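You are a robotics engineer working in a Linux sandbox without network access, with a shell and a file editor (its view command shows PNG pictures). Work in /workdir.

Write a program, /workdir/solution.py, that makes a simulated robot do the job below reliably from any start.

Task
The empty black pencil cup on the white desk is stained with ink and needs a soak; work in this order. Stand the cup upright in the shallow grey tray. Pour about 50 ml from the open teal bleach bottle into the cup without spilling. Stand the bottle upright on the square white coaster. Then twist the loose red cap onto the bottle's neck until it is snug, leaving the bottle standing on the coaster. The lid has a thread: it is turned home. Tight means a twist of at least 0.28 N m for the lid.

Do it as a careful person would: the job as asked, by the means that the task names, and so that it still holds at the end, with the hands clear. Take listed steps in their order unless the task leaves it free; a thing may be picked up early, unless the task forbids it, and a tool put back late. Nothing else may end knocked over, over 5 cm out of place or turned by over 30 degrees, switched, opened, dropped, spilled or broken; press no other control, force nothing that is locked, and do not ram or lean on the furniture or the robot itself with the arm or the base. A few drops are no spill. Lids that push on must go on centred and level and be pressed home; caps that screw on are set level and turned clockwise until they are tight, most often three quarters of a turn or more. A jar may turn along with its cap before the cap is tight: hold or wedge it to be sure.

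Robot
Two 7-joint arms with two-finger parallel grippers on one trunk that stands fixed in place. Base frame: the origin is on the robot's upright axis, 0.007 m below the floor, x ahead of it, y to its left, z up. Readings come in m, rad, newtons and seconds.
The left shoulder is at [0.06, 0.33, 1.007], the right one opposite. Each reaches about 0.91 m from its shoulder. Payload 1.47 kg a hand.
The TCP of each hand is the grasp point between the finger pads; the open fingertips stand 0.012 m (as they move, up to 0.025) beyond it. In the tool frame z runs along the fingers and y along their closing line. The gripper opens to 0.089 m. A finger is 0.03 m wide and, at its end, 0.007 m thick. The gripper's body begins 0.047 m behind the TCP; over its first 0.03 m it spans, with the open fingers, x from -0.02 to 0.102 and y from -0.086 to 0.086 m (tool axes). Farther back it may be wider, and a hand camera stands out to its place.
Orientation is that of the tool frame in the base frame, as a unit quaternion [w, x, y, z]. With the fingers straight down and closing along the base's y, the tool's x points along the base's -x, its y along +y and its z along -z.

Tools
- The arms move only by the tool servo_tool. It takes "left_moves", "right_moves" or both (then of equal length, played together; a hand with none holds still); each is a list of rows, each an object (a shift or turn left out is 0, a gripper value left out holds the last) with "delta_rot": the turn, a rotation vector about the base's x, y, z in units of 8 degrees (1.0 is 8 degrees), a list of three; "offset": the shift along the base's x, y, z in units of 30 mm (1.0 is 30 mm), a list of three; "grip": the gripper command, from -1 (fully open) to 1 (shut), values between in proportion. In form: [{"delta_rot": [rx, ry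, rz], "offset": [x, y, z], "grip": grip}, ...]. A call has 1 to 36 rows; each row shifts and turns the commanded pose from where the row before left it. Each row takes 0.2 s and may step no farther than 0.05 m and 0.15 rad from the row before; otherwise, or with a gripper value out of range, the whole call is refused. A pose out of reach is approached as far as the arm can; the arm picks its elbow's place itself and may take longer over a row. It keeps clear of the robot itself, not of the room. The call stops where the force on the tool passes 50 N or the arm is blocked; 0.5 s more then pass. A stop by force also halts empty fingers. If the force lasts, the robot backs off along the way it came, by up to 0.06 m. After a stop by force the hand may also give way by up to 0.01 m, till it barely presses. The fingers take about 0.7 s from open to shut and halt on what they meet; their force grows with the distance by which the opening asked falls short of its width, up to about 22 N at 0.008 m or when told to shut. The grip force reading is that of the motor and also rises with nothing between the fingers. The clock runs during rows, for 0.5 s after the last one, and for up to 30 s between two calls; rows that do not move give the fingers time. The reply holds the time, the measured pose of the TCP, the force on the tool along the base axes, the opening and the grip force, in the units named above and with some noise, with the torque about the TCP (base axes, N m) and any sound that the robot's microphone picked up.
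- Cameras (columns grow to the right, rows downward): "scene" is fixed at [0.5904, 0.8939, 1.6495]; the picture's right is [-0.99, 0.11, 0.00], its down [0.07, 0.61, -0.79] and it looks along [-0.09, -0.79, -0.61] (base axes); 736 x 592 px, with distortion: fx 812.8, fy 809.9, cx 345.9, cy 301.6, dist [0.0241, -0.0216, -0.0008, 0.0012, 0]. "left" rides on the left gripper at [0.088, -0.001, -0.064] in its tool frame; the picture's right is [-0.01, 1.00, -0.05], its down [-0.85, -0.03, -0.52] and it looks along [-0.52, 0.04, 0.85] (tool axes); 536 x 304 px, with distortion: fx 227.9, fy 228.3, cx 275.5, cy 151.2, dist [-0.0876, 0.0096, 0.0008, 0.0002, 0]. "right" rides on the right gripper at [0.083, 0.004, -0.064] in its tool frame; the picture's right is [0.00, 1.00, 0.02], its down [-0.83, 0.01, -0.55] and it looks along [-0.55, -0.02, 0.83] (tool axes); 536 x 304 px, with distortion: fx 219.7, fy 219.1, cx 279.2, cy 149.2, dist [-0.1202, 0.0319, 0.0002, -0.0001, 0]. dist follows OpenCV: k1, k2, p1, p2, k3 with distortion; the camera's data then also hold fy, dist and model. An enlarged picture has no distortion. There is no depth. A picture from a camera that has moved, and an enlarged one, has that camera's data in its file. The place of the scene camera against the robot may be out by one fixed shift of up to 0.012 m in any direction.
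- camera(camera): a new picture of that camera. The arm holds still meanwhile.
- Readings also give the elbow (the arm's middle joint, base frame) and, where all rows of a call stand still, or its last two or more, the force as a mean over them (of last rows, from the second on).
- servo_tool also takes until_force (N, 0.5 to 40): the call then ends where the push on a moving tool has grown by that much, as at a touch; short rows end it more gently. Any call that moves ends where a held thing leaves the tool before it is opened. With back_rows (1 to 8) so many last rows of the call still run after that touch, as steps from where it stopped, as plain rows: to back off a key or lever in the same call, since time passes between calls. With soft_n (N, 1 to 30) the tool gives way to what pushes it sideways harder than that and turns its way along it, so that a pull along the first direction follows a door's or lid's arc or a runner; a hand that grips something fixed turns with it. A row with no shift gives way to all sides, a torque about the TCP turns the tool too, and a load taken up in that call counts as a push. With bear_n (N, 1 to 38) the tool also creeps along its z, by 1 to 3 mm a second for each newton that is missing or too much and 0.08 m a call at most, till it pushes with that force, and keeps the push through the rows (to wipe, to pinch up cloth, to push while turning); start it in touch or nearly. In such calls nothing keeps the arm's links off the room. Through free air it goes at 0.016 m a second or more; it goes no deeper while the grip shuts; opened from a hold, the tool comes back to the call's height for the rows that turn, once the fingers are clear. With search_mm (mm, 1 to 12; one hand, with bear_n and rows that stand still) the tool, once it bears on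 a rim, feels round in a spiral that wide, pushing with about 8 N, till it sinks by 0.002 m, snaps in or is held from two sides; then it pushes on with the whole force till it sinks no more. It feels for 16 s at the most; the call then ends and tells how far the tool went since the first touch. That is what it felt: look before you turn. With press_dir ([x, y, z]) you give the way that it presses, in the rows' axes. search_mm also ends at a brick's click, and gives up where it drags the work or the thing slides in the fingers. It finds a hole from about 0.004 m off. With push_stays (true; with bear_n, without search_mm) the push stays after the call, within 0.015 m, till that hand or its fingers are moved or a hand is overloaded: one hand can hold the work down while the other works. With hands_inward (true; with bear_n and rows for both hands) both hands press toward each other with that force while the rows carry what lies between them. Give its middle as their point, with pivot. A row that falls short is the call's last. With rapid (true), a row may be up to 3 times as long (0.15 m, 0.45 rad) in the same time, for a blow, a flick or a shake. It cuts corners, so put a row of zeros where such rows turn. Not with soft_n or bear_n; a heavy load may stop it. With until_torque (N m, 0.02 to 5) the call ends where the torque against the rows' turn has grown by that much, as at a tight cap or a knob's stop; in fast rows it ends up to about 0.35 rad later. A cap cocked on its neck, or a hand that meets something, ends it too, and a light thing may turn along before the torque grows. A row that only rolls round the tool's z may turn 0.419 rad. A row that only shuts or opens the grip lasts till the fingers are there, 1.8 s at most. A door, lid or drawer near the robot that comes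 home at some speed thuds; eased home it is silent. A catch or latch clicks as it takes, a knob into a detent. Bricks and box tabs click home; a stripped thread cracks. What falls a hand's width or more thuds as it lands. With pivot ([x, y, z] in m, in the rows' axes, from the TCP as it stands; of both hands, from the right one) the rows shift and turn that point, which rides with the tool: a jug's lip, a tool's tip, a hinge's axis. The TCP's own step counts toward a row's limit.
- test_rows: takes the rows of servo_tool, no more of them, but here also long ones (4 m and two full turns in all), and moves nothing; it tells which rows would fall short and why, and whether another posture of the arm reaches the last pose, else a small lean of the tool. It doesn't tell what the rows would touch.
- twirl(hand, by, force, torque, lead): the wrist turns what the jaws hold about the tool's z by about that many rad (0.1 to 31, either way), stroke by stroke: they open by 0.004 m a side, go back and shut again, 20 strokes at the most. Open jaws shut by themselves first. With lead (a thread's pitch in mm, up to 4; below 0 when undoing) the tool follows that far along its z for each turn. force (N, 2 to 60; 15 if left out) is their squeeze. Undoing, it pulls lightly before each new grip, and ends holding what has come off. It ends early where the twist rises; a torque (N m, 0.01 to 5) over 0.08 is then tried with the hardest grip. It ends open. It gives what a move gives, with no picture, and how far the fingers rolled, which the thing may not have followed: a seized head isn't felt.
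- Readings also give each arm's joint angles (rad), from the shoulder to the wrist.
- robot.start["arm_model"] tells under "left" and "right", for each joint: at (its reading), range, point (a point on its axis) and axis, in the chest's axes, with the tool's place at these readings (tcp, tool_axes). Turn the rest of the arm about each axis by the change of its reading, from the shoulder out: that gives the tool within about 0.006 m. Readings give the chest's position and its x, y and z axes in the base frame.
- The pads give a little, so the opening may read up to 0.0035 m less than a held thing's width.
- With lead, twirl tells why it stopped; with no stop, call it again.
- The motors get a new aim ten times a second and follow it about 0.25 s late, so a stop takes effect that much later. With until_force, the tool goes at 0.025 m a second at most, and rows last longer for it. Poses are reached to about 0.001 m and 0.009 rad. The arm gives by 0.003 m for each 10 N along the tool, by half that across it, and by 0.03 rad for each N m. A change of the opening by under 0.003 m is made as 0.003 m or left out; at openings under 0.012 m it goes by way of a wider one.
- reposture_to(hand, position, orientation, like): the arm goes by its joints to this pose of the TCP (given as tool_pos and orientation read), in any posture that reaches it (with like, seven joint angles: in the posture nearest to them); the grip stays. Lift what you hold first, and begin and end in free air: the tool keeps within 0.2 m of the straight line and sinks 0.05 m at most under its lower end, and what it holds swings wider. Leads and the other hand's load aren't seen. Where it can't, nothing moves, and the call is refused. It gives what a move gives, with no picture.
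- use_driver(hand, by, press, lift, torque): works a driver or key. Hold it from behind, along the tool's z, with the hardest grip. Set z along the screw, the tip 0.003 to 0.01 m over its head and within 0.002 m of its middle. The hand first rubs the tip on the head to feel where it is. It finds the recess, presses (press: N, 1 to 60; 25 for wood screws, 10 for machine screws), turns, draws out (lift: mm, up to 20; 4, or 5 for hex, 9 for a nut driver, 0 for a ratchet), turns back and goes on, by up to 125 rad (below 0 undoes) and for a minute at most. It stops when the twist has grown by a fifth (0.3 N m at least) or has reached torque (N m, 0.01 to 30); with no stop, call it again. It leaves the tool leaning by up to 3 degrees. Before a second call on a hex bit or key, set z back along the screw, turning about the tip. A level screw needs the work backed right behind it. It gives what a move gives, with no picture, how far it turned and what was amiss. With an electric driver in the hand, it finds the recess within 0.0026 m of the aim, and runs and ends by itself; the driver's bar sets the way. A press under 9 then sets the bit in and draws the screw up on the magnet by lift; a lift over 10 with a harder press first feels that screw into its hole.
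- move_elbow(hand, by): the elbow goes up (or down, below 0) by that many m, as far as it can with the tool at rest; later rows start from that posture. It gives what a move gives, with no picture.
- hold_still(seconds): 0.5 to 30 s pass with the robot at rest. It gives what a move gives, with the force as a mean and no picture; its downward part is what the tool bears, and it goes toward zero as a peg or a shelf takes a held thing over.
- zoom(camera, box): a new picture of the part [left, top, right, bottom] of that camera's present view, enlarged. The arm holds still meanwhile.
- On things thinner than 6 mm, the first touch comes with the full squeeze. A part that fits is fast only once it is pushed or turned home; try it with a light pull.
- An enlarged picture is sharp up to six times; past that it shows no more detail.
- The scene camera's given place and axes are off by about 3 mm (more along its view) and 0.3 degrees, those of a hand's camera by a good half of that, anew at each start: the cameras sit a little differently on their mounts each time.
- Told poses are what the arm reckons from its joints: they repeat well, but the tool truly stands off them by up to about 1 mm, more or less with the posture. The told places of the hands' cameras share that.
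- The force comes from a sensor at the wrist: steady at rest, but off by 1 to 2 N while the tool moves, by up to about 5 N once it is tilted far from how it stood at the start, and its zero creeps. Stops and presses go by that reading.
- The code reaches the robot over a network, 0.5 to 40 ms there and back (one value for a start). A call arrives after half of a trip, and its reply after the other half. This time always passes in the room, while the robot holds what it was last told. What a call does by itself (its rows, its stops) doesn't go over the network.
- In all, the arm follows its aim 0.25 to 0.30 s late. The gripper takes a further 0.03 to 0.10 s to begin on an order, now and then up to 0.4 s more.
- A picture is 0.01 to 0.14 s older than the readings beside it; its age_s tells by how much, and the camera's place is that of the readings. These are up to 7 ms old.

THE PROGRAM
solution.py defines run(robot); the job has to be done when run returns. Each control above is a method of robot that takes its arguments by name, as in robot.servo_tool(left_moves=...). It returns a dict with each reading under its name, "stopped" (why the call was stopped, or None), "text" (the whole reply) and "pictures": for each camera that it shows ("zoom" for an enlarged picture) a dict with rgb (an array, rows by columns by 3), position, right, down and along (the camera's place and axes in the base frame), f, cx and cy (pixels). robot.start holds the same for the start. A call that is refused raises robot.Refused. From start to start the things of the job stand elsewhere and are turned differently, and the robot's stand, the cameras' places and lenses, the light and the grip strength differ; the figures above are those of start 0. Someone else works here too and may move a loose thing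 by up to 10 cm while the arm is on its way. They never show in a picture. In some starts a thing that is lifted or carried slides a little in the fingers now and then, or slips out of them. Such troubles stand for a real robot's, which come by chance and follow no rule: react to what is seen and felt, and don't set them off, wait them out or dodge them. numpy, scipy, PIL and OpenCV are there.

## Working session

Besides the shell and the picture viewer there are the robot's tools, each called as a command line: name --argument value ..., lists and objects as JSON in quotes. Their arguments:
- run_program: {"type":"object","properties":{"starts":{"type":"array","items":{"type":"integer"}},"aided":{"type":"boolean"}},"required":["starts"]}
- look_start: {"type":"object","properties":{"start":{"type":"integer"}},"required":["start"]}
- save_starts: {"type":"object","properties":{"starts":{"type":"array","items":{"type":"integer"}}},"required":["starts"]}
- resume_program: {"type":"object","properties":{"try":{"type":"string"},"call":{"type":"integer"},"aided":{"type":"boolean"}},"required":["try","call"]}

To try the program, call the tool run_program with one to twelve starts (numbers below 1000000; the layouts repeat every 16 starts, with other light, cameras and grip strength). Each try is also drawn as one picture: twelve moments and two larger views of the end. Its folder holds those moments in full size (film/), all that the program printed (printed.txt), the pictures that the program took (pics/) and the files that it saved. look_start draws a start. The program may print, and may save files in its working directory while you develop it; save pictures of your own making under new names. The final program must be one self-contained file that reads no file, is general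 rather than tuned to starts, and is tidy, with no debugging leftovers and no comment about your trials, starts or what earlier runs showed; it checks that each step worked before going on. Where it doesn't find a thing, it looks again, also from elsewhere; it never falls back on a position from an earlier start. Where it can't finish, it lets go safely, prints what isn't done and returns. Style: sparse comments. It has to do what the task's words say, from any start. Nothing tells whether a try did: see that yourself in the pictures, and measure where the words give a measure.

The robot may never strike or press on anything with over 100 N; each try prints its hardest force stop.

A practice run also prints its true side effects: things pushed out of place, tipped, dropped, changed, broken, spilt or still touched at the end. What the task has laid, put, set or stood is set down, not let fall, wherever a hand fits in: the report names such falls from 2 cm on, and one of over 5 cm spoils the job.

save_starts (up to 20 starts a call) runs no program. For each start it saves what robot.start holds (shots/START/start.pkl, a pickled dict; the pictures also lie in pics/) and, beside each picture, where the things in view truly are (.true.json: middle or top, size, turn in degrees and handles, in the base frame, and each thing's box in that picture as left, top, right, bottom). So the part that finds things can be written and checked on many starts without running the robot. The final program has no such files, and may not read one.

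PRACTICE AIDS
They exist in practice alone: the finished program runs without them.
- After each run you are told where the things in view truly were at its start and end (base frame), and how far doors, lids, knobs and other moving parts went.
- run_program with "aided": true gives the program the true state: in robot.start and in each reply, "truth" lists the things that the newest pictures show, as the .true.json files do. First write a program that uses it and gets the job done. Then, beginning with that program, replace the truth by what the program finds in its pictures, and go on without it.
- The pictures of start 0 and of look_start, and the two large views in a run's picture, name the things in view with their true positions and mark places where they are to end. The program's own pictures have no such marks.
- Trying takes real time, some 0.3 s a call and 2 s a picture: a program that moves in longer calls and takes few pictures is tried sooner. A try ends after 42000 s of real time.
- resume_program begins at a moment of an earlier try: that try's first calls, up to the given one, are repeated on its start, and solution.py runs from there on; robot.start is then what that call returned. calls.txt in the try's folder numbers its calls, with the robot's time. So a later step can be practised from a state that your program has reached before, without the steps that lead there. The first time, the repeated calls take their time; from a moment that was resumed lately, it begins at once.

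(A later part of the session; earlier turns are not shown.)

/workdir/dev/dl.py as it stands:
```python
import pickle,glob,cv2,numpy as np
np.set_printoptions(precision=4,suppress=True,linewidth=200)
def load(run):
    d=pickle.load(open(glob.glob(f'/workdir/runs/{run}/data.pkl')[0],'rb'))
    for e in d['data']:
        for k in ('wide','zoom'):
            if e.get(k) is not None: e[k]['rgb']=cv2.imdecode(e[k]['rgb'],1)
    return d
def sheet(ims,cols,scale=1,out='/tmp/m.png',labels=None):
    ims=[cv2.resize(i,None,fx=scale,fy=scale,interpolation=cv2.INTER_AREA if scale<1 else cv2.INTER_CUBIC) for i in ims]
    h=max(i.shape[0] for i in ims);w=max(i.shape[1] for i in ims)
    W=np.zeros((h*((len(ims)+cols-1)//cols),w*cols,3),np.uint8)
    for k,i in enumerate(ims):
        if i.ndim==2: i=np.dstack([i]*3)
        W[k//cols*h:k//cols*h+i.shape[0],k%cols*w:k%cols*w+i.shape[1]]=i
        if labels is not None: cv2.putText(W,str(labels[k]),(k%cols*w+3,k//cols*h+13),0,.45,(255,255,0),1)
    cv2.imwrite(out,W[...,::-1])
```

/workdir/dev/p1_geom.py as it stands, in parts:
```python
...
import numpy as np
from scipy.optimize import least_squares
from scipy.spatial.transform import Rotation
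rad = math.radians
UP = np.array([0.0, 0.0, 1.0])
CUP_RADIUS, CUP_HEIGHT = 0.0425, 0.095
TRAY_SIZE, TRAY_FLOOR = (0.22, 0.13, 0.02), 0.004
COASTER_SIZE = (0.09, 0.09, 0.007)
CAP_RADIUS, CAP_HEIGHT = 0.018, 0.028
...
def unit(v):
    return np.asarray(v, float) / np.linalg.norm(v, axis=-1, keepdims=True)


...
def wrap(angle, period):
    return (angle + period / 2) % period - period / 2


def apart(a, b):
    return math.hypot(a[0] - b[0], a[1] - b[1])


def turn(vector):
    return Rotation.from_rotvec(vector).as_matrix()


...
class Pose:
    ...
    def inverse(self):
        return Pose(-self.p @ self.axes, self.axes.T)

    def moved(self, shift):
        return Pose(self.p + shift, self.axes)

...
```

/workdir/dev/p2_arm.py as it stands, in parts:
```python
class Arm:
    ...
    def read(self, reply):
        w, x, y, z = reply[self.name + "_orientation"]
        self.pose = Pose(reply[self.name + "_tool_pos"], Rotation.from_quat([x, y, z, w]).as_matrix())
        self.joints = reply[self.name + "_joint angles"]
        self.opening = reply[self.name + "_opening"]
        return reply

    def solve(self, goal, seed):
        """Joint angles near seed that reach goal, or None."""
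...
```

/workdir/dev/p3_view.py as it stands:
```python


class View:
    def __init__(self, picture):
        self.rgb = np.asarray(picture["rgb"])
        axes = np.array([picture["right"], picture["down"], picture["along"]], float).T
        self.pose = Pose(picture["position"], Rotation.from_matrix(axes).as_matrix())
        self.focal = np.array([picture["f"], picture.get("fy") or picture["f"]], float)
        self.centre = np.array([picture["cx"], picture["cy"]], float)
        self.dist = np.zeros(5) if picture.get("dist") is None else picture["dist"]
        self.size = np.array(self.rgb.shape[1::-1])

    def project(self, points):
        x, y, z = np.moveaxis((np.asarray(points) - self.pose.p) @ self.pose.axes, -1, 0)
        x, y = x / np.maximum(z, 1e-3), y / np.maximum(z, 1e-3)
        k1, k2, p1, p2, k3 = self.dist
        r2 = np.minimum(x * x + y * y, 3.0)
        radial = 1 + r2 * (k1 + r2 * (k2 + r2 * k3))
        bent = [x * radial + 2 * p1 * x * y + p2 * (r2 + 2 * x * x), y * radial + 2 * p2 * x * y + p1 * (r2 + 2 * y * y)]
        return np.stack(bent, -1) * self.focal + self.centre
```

View /tmp/m.png

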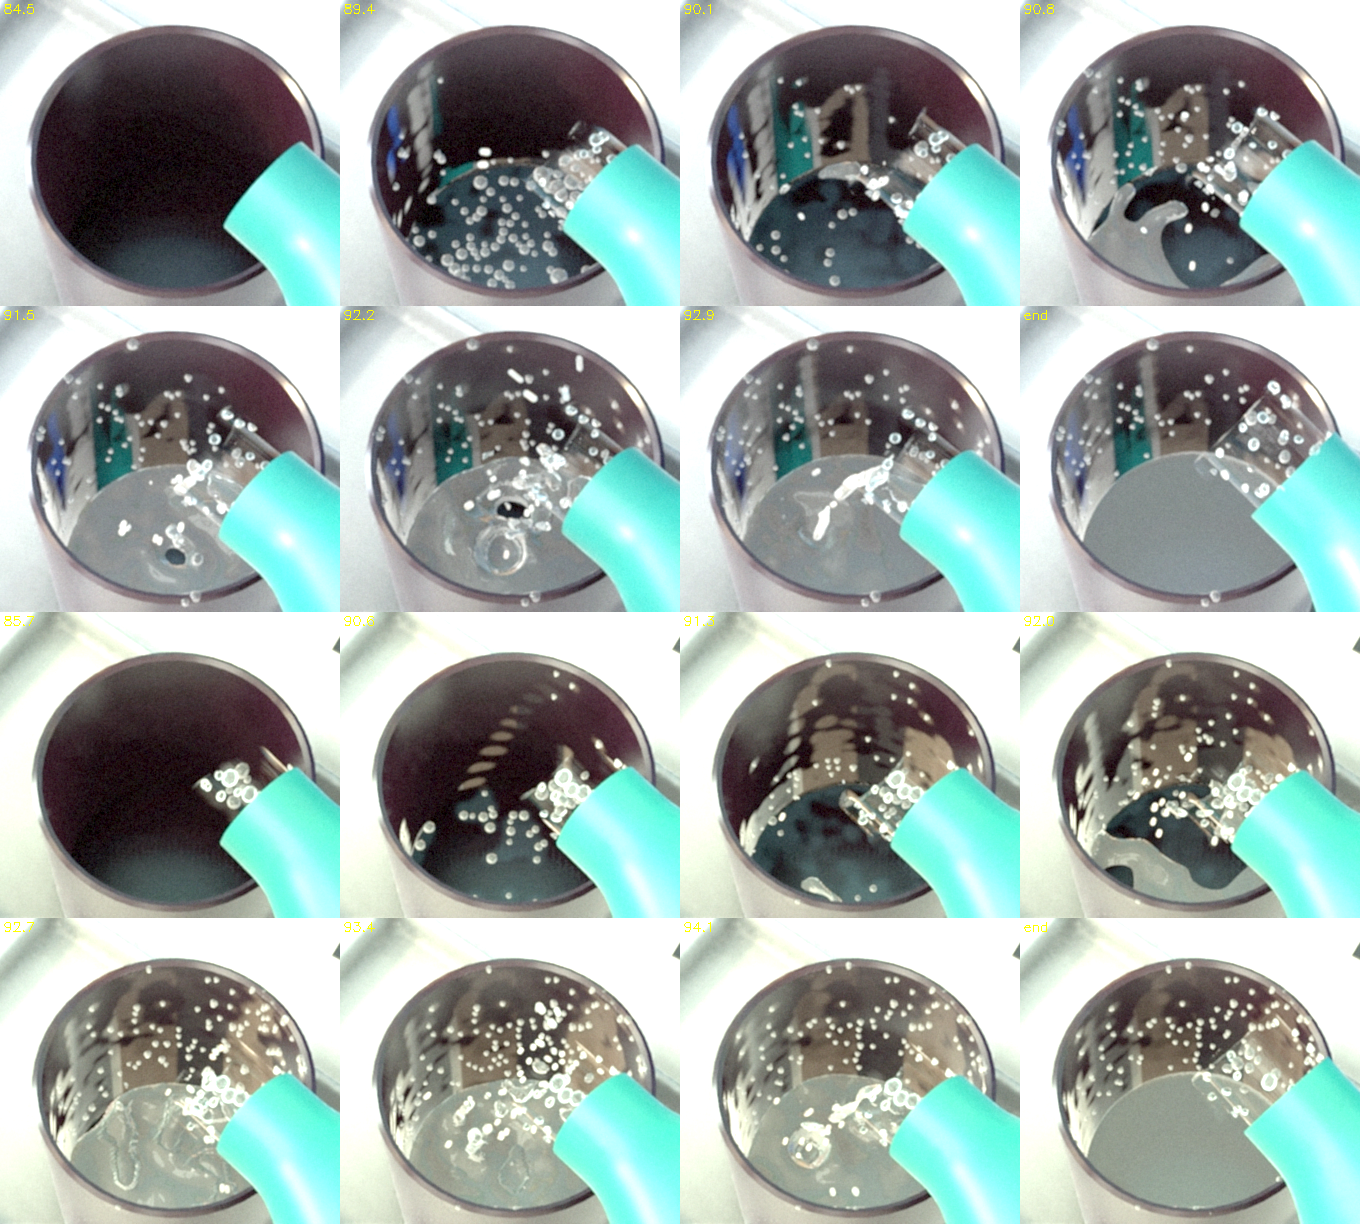

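```bash
cd /workdir/dev; cat >> p3_view.py <<'EOF'

    def shows(self, pixels):
        return np.all((pixels >= 1) & (pixels < self.size - 2), -1)

    def scale(self, point):
        """Pixels per metre at point."""
        return self.focal[0] / max((point - self.pose.p) @ self.pose.axes[:, 2], 0.03)

    def tones(self):
        """Logarithms of red, green and blue, relative to the picture's white."""
        smooth = cv2.GaussianBlur(self.rgb.astype(np.float32), (0, 0), 0.8)
        return np.moveaxis(np.log(smooth / np.float32(np.percentile(smooth.min(2), 92) + 1) + 0.05), -1, 0)


def sample(image, pixels):
    return map_coordinates(image, [pixels[..., 1], pixels[..., 0]], order=1, mode="nearest")


def ramp(value, low, high):
    return np.clip((value - low) / (high - low), 0, 1)


# Each colour test gives how well the pixels match, and an image that falls by about 1 across the outline.
def teal(tones, scale):
    r, g, b = tones
    match = ramp(g - r, 0.12, 0.62) * ramp(b - g, 0.5, 0.25) * ramp(b - r, 0.0, 0.2)
    return match, 2 * match


def red(tones, scale):
    r, g, b = tones
    match = ramp(r - g, 0.15, 0.75) * ramp(g - b, 0.6, 0.35)
    return match, 2 * match


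def black(tones, scale):
    level = tones.max(0)
    return ramp(level, -0.5, -0.9) * ramp(np.ptp(tones, axis=0), 0.7, 0.4), -6 * np.exp(level)


def grey(tones, scale):
    level = tones.mean(0)
    return ramp(np.ptp(tones, axis=0), 0.45, 0.28) * ramp(level, -1.4, -1.0), -6 * level


def white(tones, scale):
    level = tones.mean(0)
    width = 2 * max(2, round(0.007 * scale)) + 1
    shadow_line = cv2.morphologyEx(level, cv2.MORPH_BLACKHAT, np.ones((width, width), np.uint8))
    return ramp(np.ptp(tones, axis=0), 0.45, 0.28) * ramp(level, -0.8, -0.5), -16 * shadow_line


class Shape:
    """A stack of superellipses, each given as (height, half length, half width, exponent)."""

    def __init__(self, name, colour, sections, period=None):
        self.name, self.colour, self.period = name, colour, period
        z, a, b, power = np.array(sections, float).T[:, :, None]
        angle = (np.arange(72) + 0.5) * math.pi / 36
        cos, sin = np.cos(angle), np.sin(angle)
        radius = (abs(cos) ** power + abs(sin) ** power) ** (-1 / power)
        points = np.stack([a * radius * cos, b * radius * sin, z + 0 * cos], -1)
        normals = unit(np.cross(np.roll(points, -1, 1) - np.roll(points, 1, 1), np.gradient(points, axis=0)))
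        lid = np.tile(UP, (1, len(angle), 1))
        self.points = np.concatenate([points[:1], points, points[-1:]])
        self.normals = np.concatenate([-lid, normals, lid])
        self.middle = UP * (z.min() + z.max()) / 2

    def outline(self, pose, eye, count):
        """Evenly spread silhouette points and their normals, in the shape's frame."""
        rays = self.points - pose.inverse()(eye)
        grid = np.dstack([self.points, self.normals, np.sum(rays * self.normals, -1)])
        found = []
        for one, other in ((grid[:-1], grid[1:]), (grid, np.roll(grid, 1, 1))):
            flips = one[..., 6] * other[..., 6] < 0
            one, other = one[flips], other[flips]
            found.append(one + (other - one) * one[:, 6:] / (one[:, 6:] - other[:, 6:]))
        found = np.concatenate(found)
        gap, chosen = np.full(len(found), np.inf), []
        for _ in range(min(count, len(found))):
            chosen.append(gap.argmax())
            gap = np.minimum(gap, np.linalg.norm(found[:, :3] - found[chosen[-1], :3], axis=1))
        return found[chosen, :3], unit(found[chosen, 3:6])


def prism(length, width, height, power):
    return [(z, length / 2, width / 2, power) for z in np.linspace(0, height, 2 + int(height / 0.003))]


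def bottle_sections(lowest):
    z = np.linspace(lowest, 0.2425, 60)
    share = np.interp(z, *zip((0, 0.88), (0.008, 1), (0.155, 1), (0.165, 0.95), (0.175, 0.83), (0.19, 0.53),
                              (0.205, 0.22), (0.215, 0.06), (0.224, 0)))
    return np.column_stack([z, 0.015 + 0.029 * share, 0.015 + 0.02 * share, 2 + 0.5 * share])


CUP = Shape("cup", black, prism(2 * CUP_RADIUS, 2 * CUP_RADIUS, CUP_HEIGHT, 2))
CAP = Shape("cap", red, prism(2 * CAP_RADIUS, 2 * CAP_RADIUS, CAP_HEIGHT, 2))
TRAY = Shape("tray", grey, prism(*TRAY_SIZE, 30), math.pi)
COASTER = Shape("coaster", white, prism(*COASTER_SIZE, 30), math.pi / 2)
BOTTLE = Shape("bottle", teal, bottle_sections(0), math.pi)
NECK = Shape("neck", teal, bottle_sections(0.195))


def edge_offsets(view, image, shape, pose, reach):
    """For outline points: where they fall, their image normals, and the offset and strength of the nearest edge."""
    points, normals = shape.outline(pose, view.pose.p, 120)
    pixels = view.project(pose(points))
    tangents = np.cross(pose(points) - view.pose.p, normals @ pose.axes.T)
    along = unit(view.project(pose(points) + 1e-3 * tangents) - pixels)
    outward = along[:, ::-1] * (1, -1)
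    scale = view.scale(pose(shape.middle))
    span, half = max(2, round(reach * scale)), int(np.clip(round(0.001 * scale), 1, 3))
    steps = np.arange(-span - half - 1, span + half + 2)
    spots = pixels[:, None] + steps[:, None] * outward[:, None]
    profile = sample(image, spots)
    fall = (profile[:, :-2 * half] - profile[:, 2 * half:]) * view.shows(spots[:, half:-half])
    before, here, after = fall[:, :-2], fall[:, 1:-1], fall[:, 2:]
    steps = steps[half + 1:-half - 1]
    peaks = np.tanh(here) * (here >= before) * (here > after) * (1 - 0.5 * (steps / span) ** 2)
    best = np.arange(len(points)), peaks.argmax(1)
    fraction = 0.5 * (after[best] - before[best]) / np.maximum(2 * here[best] - before[best] - after[best], 1e-6)
    edges = pixels + (steps[best[1]] + np.clip(fraction, -1, 1))[:, None] * outward
    keep = view.shows(pixels)
    return points[keep], edges[keep], outward[keep] / scale, ramp(peaks[best], 0.1, 0.4)[keep]


def fit(views, shape, pose, freedom, reach):
    """Match the outline to the views; freedom lists the allowed (shift, turn) motions at their likely size.

    Returns the pose and the share of the outline that was found.
    """
    images = [shape.colour(view.tones(), view.scale(pose(shape.middle)))[1] for view in views]
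    start, pivot, amounts = pose, pose(shape.middle), np.zeros(len(freedom))

    def posed(amounts):
        motion = amounts @ np.array(freedom)
        return Pose(pivot + motion[:3], turn(motion[3:])) @ start.moved(-pivot)

    def misses(pose):
        return np.concatenate([np.sum((view.project(pose(points)) - edges) * outward, 1)
                               for view, (points, edges, outward, _) in zip(views, found)])

    grain = max(0.0007, 0.8 / min(view.scale(pivot) for view in views))
    for span in np.maximum(reach * 0.6 ** np.arange(8), 2.5 * grain):
        found = [edge_offsets(view, image, shape, pose, span) for view, image in zip(views, images)]
        strength = np.concatenate([each[3] for each in found])
        if strength.sum() < 12:
            return pose, 0.0
        for _ in range(3):
            miss = misses(pose)
            weight = strength / (1 + (3 * miss / span) ** 2) ** 2 / (3 * grain) ** 2
            slope = np.array([misses(posed(amounts + 0.01 * e)) - miss for e in np.eye(len(amounts))]) / 0.01
            amounts -= np.linalg.solve(slope * weight @ slope.T + np.eye(len(amounts)), slope * weight @ miss + amounts)
            pose = posed(amounts)
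    return pose, float(strength @ (abs(misses(pose)) < 2 * grain) / max(len(strength), 70 * len(views)))


def shifts(size, *axes):
    return [np.r_[size * np.asarray(axis), 0, 0, 0] for axis in axes]


def turns(size, *axes):
    return [np.r_[0, 0, 0, size * np.asarray(axis)] for axis in axes]


ON_DESK = shifts(0.03, (1, 0, 0), (0, 1, 0)) + turns(0.5, UP) + shifts(0.001, UP)


def candidates(view, shape, centre, radius):
    """The likeliest upright poses on the level of centre, best first."""
    match, image = shape.colour(view.tones(), view.scale(centre + shape.middle))
    step = 0.0025 if shape is COASTER else 0.005
    block = np.mgrid[-0.025:0.0249:step, -0.025:0.0249:step, :1].reshape(3, -1).T
    yaws = np.arange(0, shape.period, rad(30 if shape is BOTTLE else 5)) if shape.period else [0.0]
    found = []
    for cell in centre + np.mgrid[-radius:radius + 0.025:0.05, -radius:radius + 0.025:0.05, :1].reshape(3, -1).T:
        if not (0.4 < cell[0] < 0.95 and view.shows(view.project(cell + shape.middle))):
            continue
        best = 0.0, None
        for yaw in yaws:
            pose = Pose(cell, turn(UP * yaw))
            points, normals = shape.outline(pose, view.pose.p, 32)
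            spots = pose([points - 0.8 * step * normals, points + 0.6 * step * normals, 0.6 * points + 0.4 * shape.middle])
            pixels = view.project(spots)
            slide = np.stack([view.project(spots + 0.01 * axis) - pixels for axis in np.eye(3)], -2) / 0.01
            u, v = np.moveaxis(np.clip(pixels[..., None, :] + block @ slide + 0.5, 0, view.size - 1).astype(int), -1, 0)
            score = np.clip(image[v[0], u[0]] - image[v[1], u[1]], -1, 1).mean(0) * match[v[2], u[2]].mean(0)
            if score.max() > best[0]:
                best = score.max(), pose.moved(block[score.argmax()])
        if best[0] > 0.1:
            found.append(best)
    return sorted(found, key=lambda each: -each[0])[:4]
EOF
sed -i 's/^from scipy.optimize import least_squares/from scipy.ndimage import map_coordinates/' p1_geom.py
cat > ev.py <<'EOF'
from dl import *
import sys,time
for f in ('p1_geom','p2_arm','p3_view'): exec(open(f'/workdir/dev/{f}.py').read())
SH={s.name:s for s in (CUP,CAP,TRAY,COASTER,BOTTLE,NECK)}
def draw(view,shape,pose,col=(255,255,0),im=None):
    im=view.rgb.copy() if im is None else im
    pts,_=shape.outline(pose,view.pose.p,100)
    for u,v in view.project(pose(pts)):
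        if abs(u)<3000 and abs(v)<3000: cv2.circle(im,(int(round(u)),int(round(v))),1,col,-1)
    return im
EOF
cat > e1.py <<'EOF'
from ev import *
name=sys.argv[1]; ims=[];lab=[]
for r in sys.argv[2:]:
    for i,e in enumerate(load(r)['data']):
        if e['shape']!=name or e['kind']!='find' or e['zoom'] is None: continue
        sh=SH[name]; T=Pose(*e['pose']); W,Z=View(e['wide']),View(e['zoom']); t=time.time()
        c=candidates(W,sh,np.array([.68,0,T.p[2]]),.4) if e['guess'] is None else candidates(W,sh,T.p+(.02,.01,0),.125)
        t1=time.time()-t
        fs=[(s,)+fit([W],sh,p,ON_DESK,.008) for s,p in c]
        txt=' '.join(f'{s:.2f}/{q:.2f}'+('*' if apart(p.p,T.p)<.01 else '') for s,p,q in fs)
        p=max(fs,key=lambda x:x[0]*x[2])[1] if fs else T
        p,q=fit([Z],sh,p,ON_DESK,.006)
        print(r[-7:],i,e['camera'][0],f'{t1:.1f}s {time.time()-t:.1f}s',txt,'|',((p.p-T.p)*1e3).round(1),round(math.degrees(wrap(p.yaw-T.yaw,sh.period)),1) if sh.period else '',round(q,2))
        ims.append(draw(Z,sh,p)); lab.append(i)
sheet(ims[:20],4,.65,labels=lab)
EOF
python3 e1.py bottle 017_start3 017_start6
```

```text
_start3 1 r 0.6s 0.8s 0.56/0.68* 0.33/0.38 0.29/0.50* 0.27/0.44* | [-0.8  6.2 -0. ] 15.1 0.47
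_start3 5 r 0.8s 1.0s 0.43/0.39 0.30/0.26 0.27/0.24* 0.23/0.22 | [-10.7   8.8  -0. ] -6.9 0.36
_start3 18 r 0.2s 0.3s 0.22/0.28 0.16/0.33 0.14/0.25 0.12/0.12 | [10.8 16.9  0. ] 34.1 0.17
_start3 19 r 0.2s 0.3s 0.66/0.45 0.32/0.16 0.26/0.00 0.24/0.25 | [-4.1 -4.8  0. ] 4.1 0.34
_start3 20 r 0.2s 0.3s 0.71/0.34* 0.31/0.18* 0.28/0.25 0.28/0.00 | [-2.7 -2.8 -0. ] 0.2 0.37
_start3 21 r 0.1s 0.3s 0.71/0.39* 0.39/0.27 0.31/0.00 0.31/0.10 | [-3.4 -3.5  0. ] 0.1 0.4
_start3 22 r 0.2s 0.3s 0.20/0.25 0.17/0.13 0.13/0.16 0.12/0.16 | [-21.2   3.4  -0. ] 8.2 0.13
_start3 23 r 0.2s 0.3s 0.21/0.19 0.21/0.24 0.12/0.19 0.12/0.14 | [-21.3   0.4  -0. ] 21.1 0.16
_start3 24 r 0.2s 0.3s 0.20/0.16 0.19/0.23 0.15/0.33 0.14/0.12 | [-55.2  19.9   0. ] -17.9 0.0
_start3 25 r 0.2s 0.3s 0.22/0.19 0.21/0.25 0.15/0.16 0.13/0.00 | [-20.9   0.6  -0. ] 20.8 0.14
_start3 55 r 0.2s 0.3s 0.38/0.39* 0.34/0.23 0.30/0.29* 0.27/0.26 | [ 3.9  1.8 -0. ] 4.9 0.28
_start3 56 r 0.2s 0.3s 0.22/0.26 0.15/0.19 0.11/0.26 | [-13.6  10.1  -0. ] -41.7 0.22
_start3 62 r 0.2s 0.3s 0.50/0.60* 0.45/0.56* 0.40/0.56* 0.25/0.46 | [-0.3  5.   0.1] 19.5 0.48
_start6 1 r 0.6s 0.8s 0.41/0.45* 0.38/0.49* 0.29/0.33 0.27/0.46* | [0.1 6.5 0. ] 11.9 0.26
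_start6 5 r 0.8s 0.9s 0.15/0.41* 0.11/0.29 | [-3.7 -2.7  0. ] 28.1 0.4
_start6 20 r 0.2s 0.3s 0.17/0.27 0.14/0.20 0.14/0.20 0.12/0.11 | [60.3  0.4 -0. ] 9.8 0.0
_start6 21 r 0.1s 0.3s 0.52/0.41 0.34/0.32 0.28/0.22 0.25/0.00 | [-19.4  -6.7  -0. ] 17.1 0.29
_start6 22 r 0.1s 0.3s 0.57/0.23* 0.40/0.27 0.26/0.20* 0.23/0.10 | [-5.3  0.1 -0. ] 1.8 0.29
_start6 23 r 0.1s 0.3s 0.53/0.37 0.51/0.34 0.29/0.00 0.16/0.12* | [-20.1  -8.1   0. ] -29.5 0.43
_start6 24 r 0.2s 0.3s 0.19/0.26 0.16/0.30 0.14/0.20 0.14/0.16 | [-19.5  10.6   0. ] -29.3 0.18
_start6 25 r 0.2s 0.3s 0.20/0.24 0.15/0.19 0.14/0.24 0.13/0.20 | [-18.1   7.8   0. ] -19.6 0.13
_start6 26 r 0.2s 0.3s 0.23/0.23 0.18/0.23 0.17/0.19 0.15/0.25 | [-18.2   8.3   0. ] -21.8 0.14
_start6 27 r 0.2s 0.3s 0.22/0.22 0.18/0.28 0.16/0.15 0.12/0.00 | [-23.2  -2.9  -0. ] 45.8 0.2
_start6 57 r 0.2s 0.3s 0.34/0.32* 0.28/0.25 0.26/0.22 0.25/0.20 | [-1.2  0.7  0. ] 15.0 0.28
_start6 58 r 0.2s 0.2s 0.11/0.11 | [-11.3  12.4  -0. ] -3.1 0.16
```

```bash
cd /workdir/dev; cat > e2.py <<'EOF'
from ev import *
ims=[];lab=[]
for r,ii in (('017_start3',(1,5,18,21,25,56)),('017_start6',(5,20,57))):
    D=load(r)['data']
    for i in ii:
        e=D[i]; Z=View(e['zoom']); ims.append(draw(Z,BOTTLE,Pose(*e['pose']))); lab.append(i)
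sheet(ims,3,.85,labels=lab)
EOF
python3 e2.py
```

```text
(no output)
```

View /tmp/m.png

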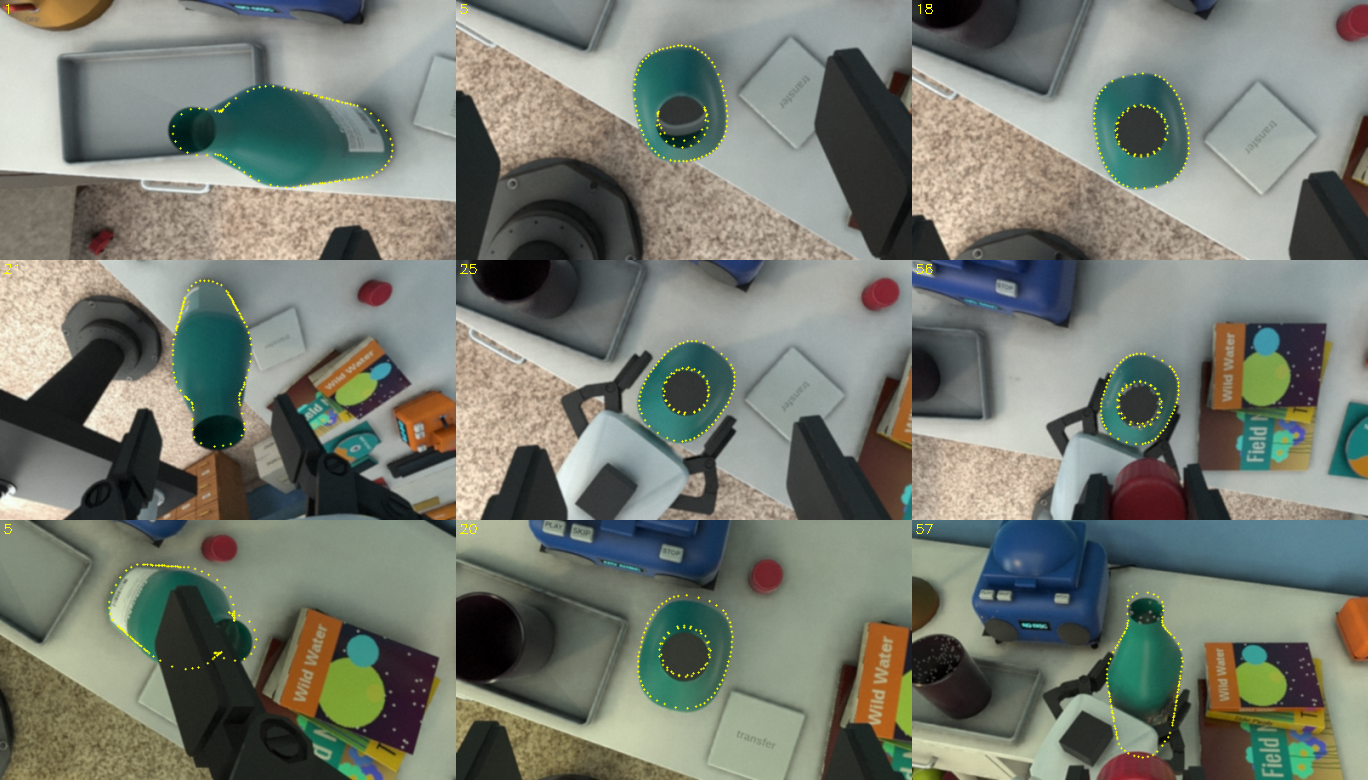

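```bash
cd /workdir/dev; python3 - <<'EOF'
s=open('p3_view.py').read()
s=s.replace("""    match = ramp(g - r, 0.12, 0.62) * ramp(b - g, 0.5, 0.25) * ramp(b - r, 0.0, 0.2)
    return match, 2 * match
""","""    return ramp(g - r, 0.12, 0.35) * ramp(b - g, 0.4, 0.2) * ramp(b - r, -0.1, 0.1), -6 * np.exp(r)
""")
s=s.replace("""    match = ramp(r - g, 0.15, 0.75) * ramp(g - b, 0.6, 0.35)
    return match, 2 * match
""","""    return ramp(r - g, 0.25, 0.55) * ramp(g - b, 0.6, 0.35), 8 * (np.exp(r) - 1.3 * np.exp(g))
""")
s=s.replace("""        z, a, b, power = np.array(sections, float).T[:, :, None]
""","""        self.sections = z, a, b, power = np.array(sections, float).T[:, :, None]
""")
s=s.replace("""        rays = self.points - pose.inverse()(eye)
        grid = np.dstack([self.points, self.normals, np.sum(rays * self.normals, -1)])
""","""        eye = pose.inverse()(eye)
        grid = np.dstack([self.points, self.normals, np.sum((self.points - eye) * self.normals, -1)])
""")
s=s.replace("""        found = np.concatenate(found)
""","""        found = np.concatenate(found)
        found = found[~self.blocks(eye, found[:, :3] + 0.002 * unit(found[:, 3:6]) - eye)]
""")
s=s.replace("""    def outline(self""","""    def blocks(self, eye, rays):
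        z, a, b, power = self.sections
        x, y = eye[:2, None, None] + rays.T[:2, None] * (z - eye[2]) / (rays[:, 2] + 1e-12)
        return np.any(np.minimum(abs(x) / a, 1) ** power + np.minimum(abs(y) / b, 1) ** power < 1, 0)

    def outline(self""")
s=s.replace("0.6 * points + 0.4 * shape.middle]","points - 0.009 * normals]")
open('p3_view.py','w').write(s)
EOF
python3 e1.py bottle 017_start3 017_start6
```

```text
_start3 1 r 0.8s 1.0s 0.69/0.63* 0.52/0.65* 0.44/0.46* 0.44/0.54* | [-1.9  4.8  0. ] 14.6 0.46
_start3 5 r 1.2s 1.3s 0.93/1.00* 0.77/0.82* 0.68/0.50* 0.52/0.38* | [-1.6  0.3 -0. ] 0.2 0.97
_start3 18 r 0.3s 0.4s 0.91/1.00* 0.48/1.00* 0.25/0.22 0.23/0.27 | [-0.7  0.4  0.2] -0.3 1.0
_start3 19 r 0.2s 0.4s 0.73/0.53* 0.38/0.22 0.27/0.27 0.25/0.23 | [-1.7 -1.7 -0.1] -1.0 0.49
_start3 20 r 0.2s 0.4s 0.79/0.58* 0.41/0.12 0.36/0.29 0.34/0.26 | [-2.4 -2.7 -0. ] -4.6 0.55
_start3 21 r 0.2s 0.4s 0.73/0.56* 0.40/0.13 0.38/0.55* 0.35/0.21 | [-2.1 -2.1  0.2] -3.0 0.47
_start3 22 r 0.3s 0.4s 0.90/1.00* 0.49/1.00* 0.23/0.19 0.19/0.31 | [-1.6  0.5  0.1] -0.9 1.0
_start3 23 r 0.3s 0.4s 0.93/1.00* 0.41/1.00* 0.21/0.25 0.17/0.00 | [-1.5  0.4  0.1] -0.7 1.0
_start3 24 r 0.3s 0.4s 0.92/1.00* 0.46/1.00* 0.20/0.00 0.18/0.39 | [-1.6  0.2  0.1] -0.9 1.0
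_start3 25 r 0.3s 0.4s 0.90/0.93* 0.42/0.51* 0.17/0.18 0.17/0.00 | [-1.5  0.3  0.1] -0.7 0.99
_start3 55 r 0.3s 0.4s 0.28/0.49* 0.23/0.29 0.17/0.28 0.15/0.26 | [2.4 1.4 0. ] -3.8 0.38
_start3 56 r 0.2s 0.3s 0.47/0.46* 0.37/0.31 0.15/0.15 0.14/0.00 | [-3.2 -4.5  0. ] 22.7 0.4
_start3 62 r 0.2s 0.4s 0.38/0.48* 0.35/0.44 0.25/0.60* 0.25/0.41 | [-7.3 -1.4 -0. ] 88.2 0.34
_start6 1 r 0.8s 0.9s 0.41/0.57* 0.36/0.49* 0.32/0.35 0.24/0.24 | [-3.6 -2.6  0. ] 41.6 0.44
_start6 5 r 1.1s 1.2s 0.27/0.40 0.21/0.30 0.11/0.31 | [ -6.3 -12.4   0. ] 1.4 0.34
_start6 20 r 0.2s 0.4s 0.83/1.00* 0.26/0.59* 0.24/0.25 0.23/0.16 | [-3.  -0.5 -0.3] 1.5 1.0
_start6 21 r 0.2s 0.3s 0.55/0.59 0.31/0.43 0.27/0.15 0.19/0.27* | [-17.8  -9.6   0. ] -52.6 0.55
_start6 22 r 0.2s 0.3s 0.64/0.73 0.42/0.47 0.34/0.13 0.24/0.39* | [-7.1 -1.8  0.1] 1.4 0.57
_start6 23 r 0.2s 0.3s 0.60/0.56* 0.52/0.36 0.29/0.13 0.24/0.23 | [-6.5 -2.1  0.1] 1.0 0.58
_start6 24 r 0.2s 0.4s 0.84/1.00* 0.27/0.13 0.26/0.42 0.22/0.14 | [-3.6 -0.2 -0.3] 0.5 0.99
_start6 25 r 0.2s 0.4s 0.86/1.00* 0.28/0.43 0.26/0.17 0.20/0.22 | [-3.6 -0.3 -0.3] 0.7 0.96
_start6 26 r 0.3s 0.4s 0.88/1.00* 0.30/0.42 0.25/0.16 0.23/0.21 | [-3.6 -0.2 -0.2] 1.2 0.85
_start6 27 r 0.3s 0.4s 0.77/0.85* 0.31/0.38 0.24/0.10 0.23/0.24 | [-4.3 -0.3 -0.3] 0.3 0.88
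_start6 57 r 0.2s 0.4s 0.33/0.43* 0.16/0.28 0.14/0.22 0.14/0.21 | [-1.3 -0.6  0. ] 0.5 0.4
_start6 58 r 0.2s 0.3s 0.35/0.37 0.33/0.38* 0.22/0.00 0.16/0.22 | [-8.3 11.6  0. ] -0.5 0.38
```

```bash
cd /workdir/dev; cat > e3.py <<'EOF'
from ev import *
from scipy.optimize import least_squares
obs=[]
for r,ii in (('017_start3',(1,5,18,19,20,21,22,26,28,55)),('017_start6',(1,20,21,22,23,24,28,30,57))):
    D=load(r)['data']
    for i in ii:
        e=D[i]; assert e['shape']=='bottle',(r,i); obs.append((r,View(e['zoom']),Pose(*e['pose'])))
ZS=np.array([0,.004,.01,.05,.14,.15,.16,.17,.18,.19,.2,.21,.22,.23,.2425])
def secs(x):
    a,b,n,rn,top=x[:5]; share=np.r_[x[5],x[6],1,1,1,x[7:15],0,0]
    z=np.linspace(0,top,82); s=np.interp(z,ZS,share)
    return np.column_stack([z,rn+(a-rn)*s,rn+(b-rn)*s,2+(n-2)*s])
x=np.r_[.044,.035,2.5,.015,.2425,.88,.96,1,.975,.89,.73,.53,.32,.14,.03]
F=shifts(.004,*np.eye(3))+turns(.01,*np.eye(3))
for it in range(5):
    sh=Shape('b',teal,secs(x),math.pi); rows=[];ims=[]
    for r,V,T in obs:
        p,q=fit([V],sh,T,F,.004)
        pts,edges,out,st=edge_offsets(V,teal(V.tones(),1)[1],sh,p,.004)
        depth=((p(pts)-V.pose.p)@V.pose.axes[:,2])/((p(sh.middle)-V.pose.p)@V.pose.axes[:,2])
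        res=np.sum((edges-V.project(p(pts)))*out,1)*depth
        P,N=sh.outline(p,V.pose.p,120); N=N[V.shows(V.project(p(P)))]
        rows.append(np.c_[pts+N*res[:,None],N,res][st>.9]); ims.append(draw(V,sh,p))
        if it==4: print(((p.p-T.p)@V.pose.axes*1e3).round(1),round(q,2),end='; ')
    R=np.concatenate(rows); top=R[:,2]-R[:,5]*R[:,6]>x[4]-1e-4; bot=R[:,2]-R[:,5]*R[:,6]<1e-4; S=R[~top&~bot]
    def f(y):
        s=secs(y); a,b,n=[np.interp(S[:,2],s[:,0],s[:,k]) for k in (1,2,3)]
        rho=((abs(S[:,0])/a)**n+(abs(S[:,1])/b)**n)**(1/n)
        e=(1-1/rho)*np.sum(S[:,:2]*S[:,3:5],1)
        e2=R[top,6]-(y[4]-x[4])*R[top,5]-(y[3]-x[3])*np.hypot(R[top,3],R[top,4])
        e3=R[bot,6]-(y[5]-x[5])*.025*np.hypot(R[bot,3],R[bot,4])
        return np.r_[e,e2,e3,(y[5:]-x[5:])*.01]*1e3
    x=least_squares(f,x,loss='cauchy',f_scale=.5,x_scale=np.r_[.001,.001,.1,.001,.001,[.03]*10]).x; print(x)
sheet(ims[:12],3,.85)
EOF
python3 e3.py
```

```text
[0.0438 0.0347 2.575  0.0147 0.2429 0.8697 0.9645 1.0044 0.9792 0.9055 0.7355 0.58   0.4021 0.2757 0.1328]
[0.0436 0.0345 2.5871 0.0147 0.2428 0.7735 0.9853 1.0077 0.985  0.9106 0.7423 0.5832 0.4232 0.2842 0.0872]
[0.0435 0.0344 2.5911 0.0146 0.2427 0.7698 0.9826 1.0104 0.99   0.9175 0.7511 0.586  0.4276 0.283  0.0985]
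[0.0434 0.0344 2.5906 0.0147 0.2427 0.7659 0.9794 1.0119 0.9934 0.9214 0.754  0.5901 0.4277 0.2795 0.1049]
[-0.2  0.  -3. ] 0.8; [-0.9  0.6 -1.4] 0.99; [-0.6  0.4 -2.3] 1.0; [-0.3  2.  -1. ] 0.56; [-0.   2.6 -1.5] 0.65; [-0.4  1.8 -1. ] 0.66; [-1.   1.2 -1.8] 1.0; [-0.2  0.3 -0. ] 0.29; [0.4 1.6 1.7] 0.56; [-0.2  0.4 -0. ] 0.54; [1.2 3.1 1.3] 0.54; [0.  3.4 2.2] 1.0; [-0.6  3.7  1.3] 0.62; [-0.6  3.2  1.9] 0.63; [-0.9  2.9  2.9] 0.68; [-0.6  3.8  2.2] 1.0; [-0.  -0.5 -0.4] 0.12; [-0.9 -1.2  1.5] 0.32; [0.7 3.6 1.6] 0.52; [0.0432 0.0343 2.5864 0.0146 0.2427 0.7615 0.9774 1.014  0.9974 0.9257 0.7581 0.5933 0.4316 0.2762 0.1043]
```

```bash
cd /workdir/dev; python3 - <<'EOF'
s=open('p3_view.py').read()
a=s.index("def bottle_sections"); b=s.index("CUP = Shape")
s=s[:a]+'''def bottle_sections(lowest):
    z = np.linspace(lowest, 0.2427, 60)
    girth = np.interp(z, (0, 0.006, 0.16, 0.169, 0.226), (0.77, 1, 1, 0.94, 0))
    return np.column_stack([z, 0.0147 + 0.029 * girth, 0.0147 + 0.02 * girth, 2 + 0.59 * girth])


'''+s[b:]
s=s.replace("shifts(0.001, UP)","shifts(0.002, UP)")
open('p3_view.py','w').write(s)
s=open('e1.py').read()
s=s.replace(",f'{t1:.1f}s {time.time()-t:.1f}s'","").replace("for s,p,q in fs)","for s,p,q in fs[:3])").replace("r[-7:]","r[9:]")
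open('e1.py','w').write(s)
EOF
python3 e1.py bottle 017_start3 017_start6 | grep -v '/1.00\*'; for n in cap coaster tray; do echo $n; python3 e1.py $n 017_start3 017_start6; cp /tmp/m.png /tmp/$n.png; done; echo cup;  python3 e1.py cup 017_start3 017_start6
```

```text
3 1 r 0.69/0.81* 0.53/0.81* 0.51/0.62* | [0.6 1.7 1.1] -1.1 0.78
3 19 r 0.80/0.54* 0.35/0.17 0.31/0.37* | [-1.6 -1.7 -0.5] 0.4 0.49
3 20 r 0.79/0.65* 0.41/0.08 0.37/0.21 | [-2.5 -2.8 -0. ] -2.6 0.58
3 21 r 0.74/0.67* 0.41/0.67* 0.41/0.17 | [-1.8 -1.8  0.5] -0.2 0.62
3 25 r 0.92/0.89* 0.39/0.54* 0.22/0.22 | [-1.7  0.3 -1.1] -0.7 0.94
3 55 r 0.26/0.49* 0.20/0.26 0.17/0.24 | [-1.  -0.1  0.1] 2.7 0.49
3 56 r 0.47/0.46* 0.33/0.29 0.17/0.12 | [-4.2 -4.1  0. ] 20.9 0.39
3 62 r 0.37/0.46 0.33/0.45 0.26/0.69* | [-3.   1.3  0.5] 1.6 0.65
6 1 r 0.43/0.61* 0.34/0.52 0.30/0.32 | [-2.4 -0.6 -0.1] 14.6 0.65
6 5 r 0.25/0.29* 0.19/0.21 0.13/0.31 | [2.7 3.2 0. ] -53.0 0.26
6 20 r 0.83/0.81* 0.28/0.42 0.25/0.21 | [-2.4 -0.2 -0.5] 2.8 0.65
6 21 r 0.60/0.58* 0.34/0.44 0.26/0.15 | [-6.7 -1.5 -0.4] 4.2 0.59
6 22 r 0.72/0.61* 0.41/0.46 0.29/0.17 | [-5.5 -1.6 -1.2] 4.0 0.62
6 23 r 0.64/0.70* 0.48/0.37 0.32/0.15 | [-5.1 -1.6 -1.1] 3.3 0.68
6 24 r 0.83/0.79* 0.27/0.45* 0.26/0.19 | [-3.2 -1.2 -0.5] -3.7 0.65
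6 25 r 0.86/0.79* 0.30/0.44 0.26/0.17 | [-3.2 -1.3 -0.5] -3.9 0.65
6 26 r 0.88/0.76* 0.32/0.43 0.27/0.15 | [-2.9 -0.2 -0.5] 3.1 0.62
6 27 r 0.69/0.67* 0.31/0.45 0.24/0.19 | [-5.3 -0.6 -0.4] 2.5 0.66
6 57 r 0.31/0.48* 0.13/0.27 0.13/0.22 | [-6.3 -1.2 -0. ] 5.2 0.47
6 58 r 0.42/0.22* 0.35/0.40 0.22/0.41 | [-8.1 11.3 -0.1] -1.3 0.41
cap
3 3 r 1.00/1.00* 0.52/0.99* 0.38/1.00* | [-1.6 -0.4 -0.1]  0.98
3 7 r 1.00/1.00* 0.85/1.00* 0.54/0.48 | [-0.8 -0.3 -0.1]  0.99
3 47 r 1.00/1.00* 0.36/1.00* | [-3.5 -0.8 -0. ]  0.98
3 48 r 1.00/1.00* 0.45/1.00* | [-2.9 -0.1 -0. ]  1.0
3 49 r 1.00/0.56* 0.37/0.40* 0.15/0.35 | [-5.5 -1.5  0.3]  0.58
3 50 r 0.96/0.32* 0.21/0.48* | [-10.1  -2.6   0. ]  0.49
6 3 r 1.00/1.00* 0.98/1.00* 0.59/0.53 | [-6.9 -2.  -0. ]  0.95
6 7 r 1.00/1.00* 0.97/1.00* 0.57/0.52 | [-5.8  0.7 -0. ]  0.71
6 49 r 1.00/1.00* 0.41/0.57* 0.20/0.41 | [-7.  -2.3 -0. ]  0.97
6 50 r 1.00/1.00* 0.37/1.00* | [-2.9 -1.3 -0.1]  0.63
6 51 r 1.00/0.39* 0.22/0.00 | [-2.3  0.2 -0.1]  0.72
6 52 r 0.82/0.40 0.16/0.18* | [-10.9  -6.1   0.1]  0.47
coaster
3 2 r 0.69/0.96* 0.54/0.96* 0.52/0.51 | [-0.9  0.7 -0.8] -0.8 0.8
3 6 r 0.52/0.50 0.49/0.68* 0.48/0.52 | [-3.   0.6 -0.2] 0.2 0.72
3 46 r 0.68/0.96* 0.32/0.42 0.32/0.37 | [-1.3  1.  -0.9] -0.7 1.0
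3 52 r 0.31/0.36 0.30/0.58* 0.27/0.51 | [-0.6  2.2 -0.2] -0.9 0.77
3 54 r 0.27/0.58 0.27/0.42 0.23/0.40 | [116.  -62.4  -0.1] 21.3 0.19
3 63 l 0.41/0.48 0.38/0.41 0.35/0.27 | [108.3  60.4   0.6] 10.0 0.49
6 2 r 0.68/0.94* 0.52/0.51 0.42/0.49 | [-3.8  0.2 -0.3] 0.1 0.5
6 6 r 0.53/0.47 0.47/0.50 0.46/0.50 | [ 37.6 345.5   0. ] -1.3 0.0
6 48 r 0.66/0.95* 0.32/0.42 0.32/0.26 | [-3.3  0.5 -0.3] 0.1 0.55
6 54 r 0.33/0.39 0.27/0.34 0.23/0.26 | [ 90.5 -33.1   0. ] 2.3 0.0
6 56 r 0.31/0.33 0.29/0.34 0.28/0.51 | [122.6 140.9  -0. ] -29.4 0.0
tray
3 0 r 0.57/0.74* 0.53/0.56 0.51/0.45* | [ 8.5 -0.6  0.1] 1.1 0.56
3 4 r 0.84/0.75* 0.57/0.75* 0.45/0.43 | [ 4.7 -1.  -0.6] -0.8 0.75
3 13 r 0.70/0.62* 0.46/0.40 0.44/0.36 | [ 3.7 -3.2 -0.2] -0.4 0.61
3 17 r 0.89/0.78* 0.59/0.79* 0.50/0.42 | [ 3.9 -2.7 -0.4] -0.7 0.77
6 0 r 0.56/0.54* 0.36/0.54 0.35/0.37 | [-0.1 -9.4 -0. ] -0.6 0.5
6 4 r 0.70/0.61* 0.44/0.27 0.40/0.23 | [ 0.4 -7.  -0.3] -0.5 0.69
6 13 r 0.62/0.46* 0.44/0.38 0.42/0.29 | [ 0.5  3.8 -0.1] -0.4 0.62
6 15 r 0.62/0.53* 0.43/0.48 0.43/0.31 | [ 6.7 -7.2 -0.4] -0.5 0.43
6 19 r 0.77/0.57* 0.55/0.33 0.49/0.35 | [ 1.7  3.7 -0.1] -0.5 0.59
cup
3 8 r 0.53/0.48 0.52/0.49* 0.46/0.37 | [-0.6 -4.5  0. ]  0.48
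3 9 l 0.80/0.90* 0.34/0.55 0.27/0.90* | [ 0.6 -2.3 -0.4]  0.82
3 10 l 0.80/0.90* 0.63/0.90* 0.21/0.89* | [ 4.1 -2.2 -0.3]  0.88
3 11 l 0.82/0.86* 0.56/0.66 0.46/0.28 | [ 4.  -2.   0.8]  0.87
3 12 l 0.65/0.73* 0.50/0.44 0.40/0.33 | [ 4.1 -1.2  0.5]  0.72
3 15 l 0.71/0.77* 0.59/0.81* 0.24/0.30 | [ 2.5 -0.5 -0.2]  0.79
3 16 r 0.64/0.63* 0.55/0.48 0.36/0.29 | [ 0.3 -0.1 -0.1]  0.54
3 27 r 0.66/0.47* 0.45/0.43 0.34/0.40 | [-0.7 -0.7 -0.1]  0.57
3 29 r 0.50/0.55* 0.41/0.26 0.29/0.25 | [-1.2 -0.9 -0.1]  0.52
3 44 r 0.57/0.55* 0.35/0.42 0.28/0.33 | [-1.2 -1.  -0.1]  0.55
3 45 r 0.58/0.67* 0.34/0.38 0.29/0.37 | [-0.6 -0.8 -0.1]  0.66
6 8 r 0.45/0.25 0.44/0.30 0.43/0.25 | [-418.6  -76.3   -0. ]  0.0
6 9 l 0.79/0.92* 0.30/0.47 0.25/0.14 | [-3.3 -0.7  0.1]  0.78
6 10 l 0.70/0.91* 0.47/0.91* 0.32/0.88* | [-3.  -0.5 -0.4]  0.9
6 11 l 0.69/0.88* 0.46/0.28 0.45/0.55 | [-3.9 -0.7 -0.1]  0.86
6 12 l 0.62/0.73* 0.47/0.43 0.38/0.00 | [-2.8 -1.1  0. ]  0.75
6 17 l 0.70/0.90* 0.43/0.92* 0.31/0.75* | [-3.5 -0.6  0.5]  0.94
6 18 r 0.75/0.76* 0.45/0.76* 0.36/0.16 | [-6.7 -0.2  0.1]  0.73
6 29 r 0.57/0.49* 0.38/0.40 0.36/0.40 | [-4.2 -1.6 -0.1]  0.49
6 31 r 0.42/0.49* 0.41/0.52 0.37/0.42 | [-103.3  -56.8    0. ]  0.0
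6 46 r 0.53/0.50* 0.36/0.39 0.30/0.27 | [-3.9 -2.7 -0.1]  0.48
6 47 r 0.47/0.47* 0.31/0.39 0.30/0.39 | [-4.  -2.9 -0.1]  0.58<string>:211: RuntimeWarning: Mean of empty slice.
numpy/_core/_methods.py:136: RuntimeWarning: invalid value encountered in divide
  ret = um.true_divide(
```

```bash
cd /workdir/dev; cat > e2.py <<'EOF'
from ev import *
ims=[];lab=[]
for a in sys.argv[1:]:
    r,ii=a.split(':'); D=load(r)['data']
    for i in map(int,ii.split(',')):
        e=D[i]; Z=View(e['zoom']); sh=SH[e['shape']]; T=Pose(*e['pose']); p,q=fit([Z],sh,T,ON_DESK,.006)
        ims.append(draw(Z,sh,p)); lab.append(f'{i} {q:.2f}')
sheet(ims,3,.85,labels=lab)
EOF
python3 e2.py 017_start3:4,13,16,49,50,54,58,12 017_start6:19,24,48,18
```

```text
(no output)
```

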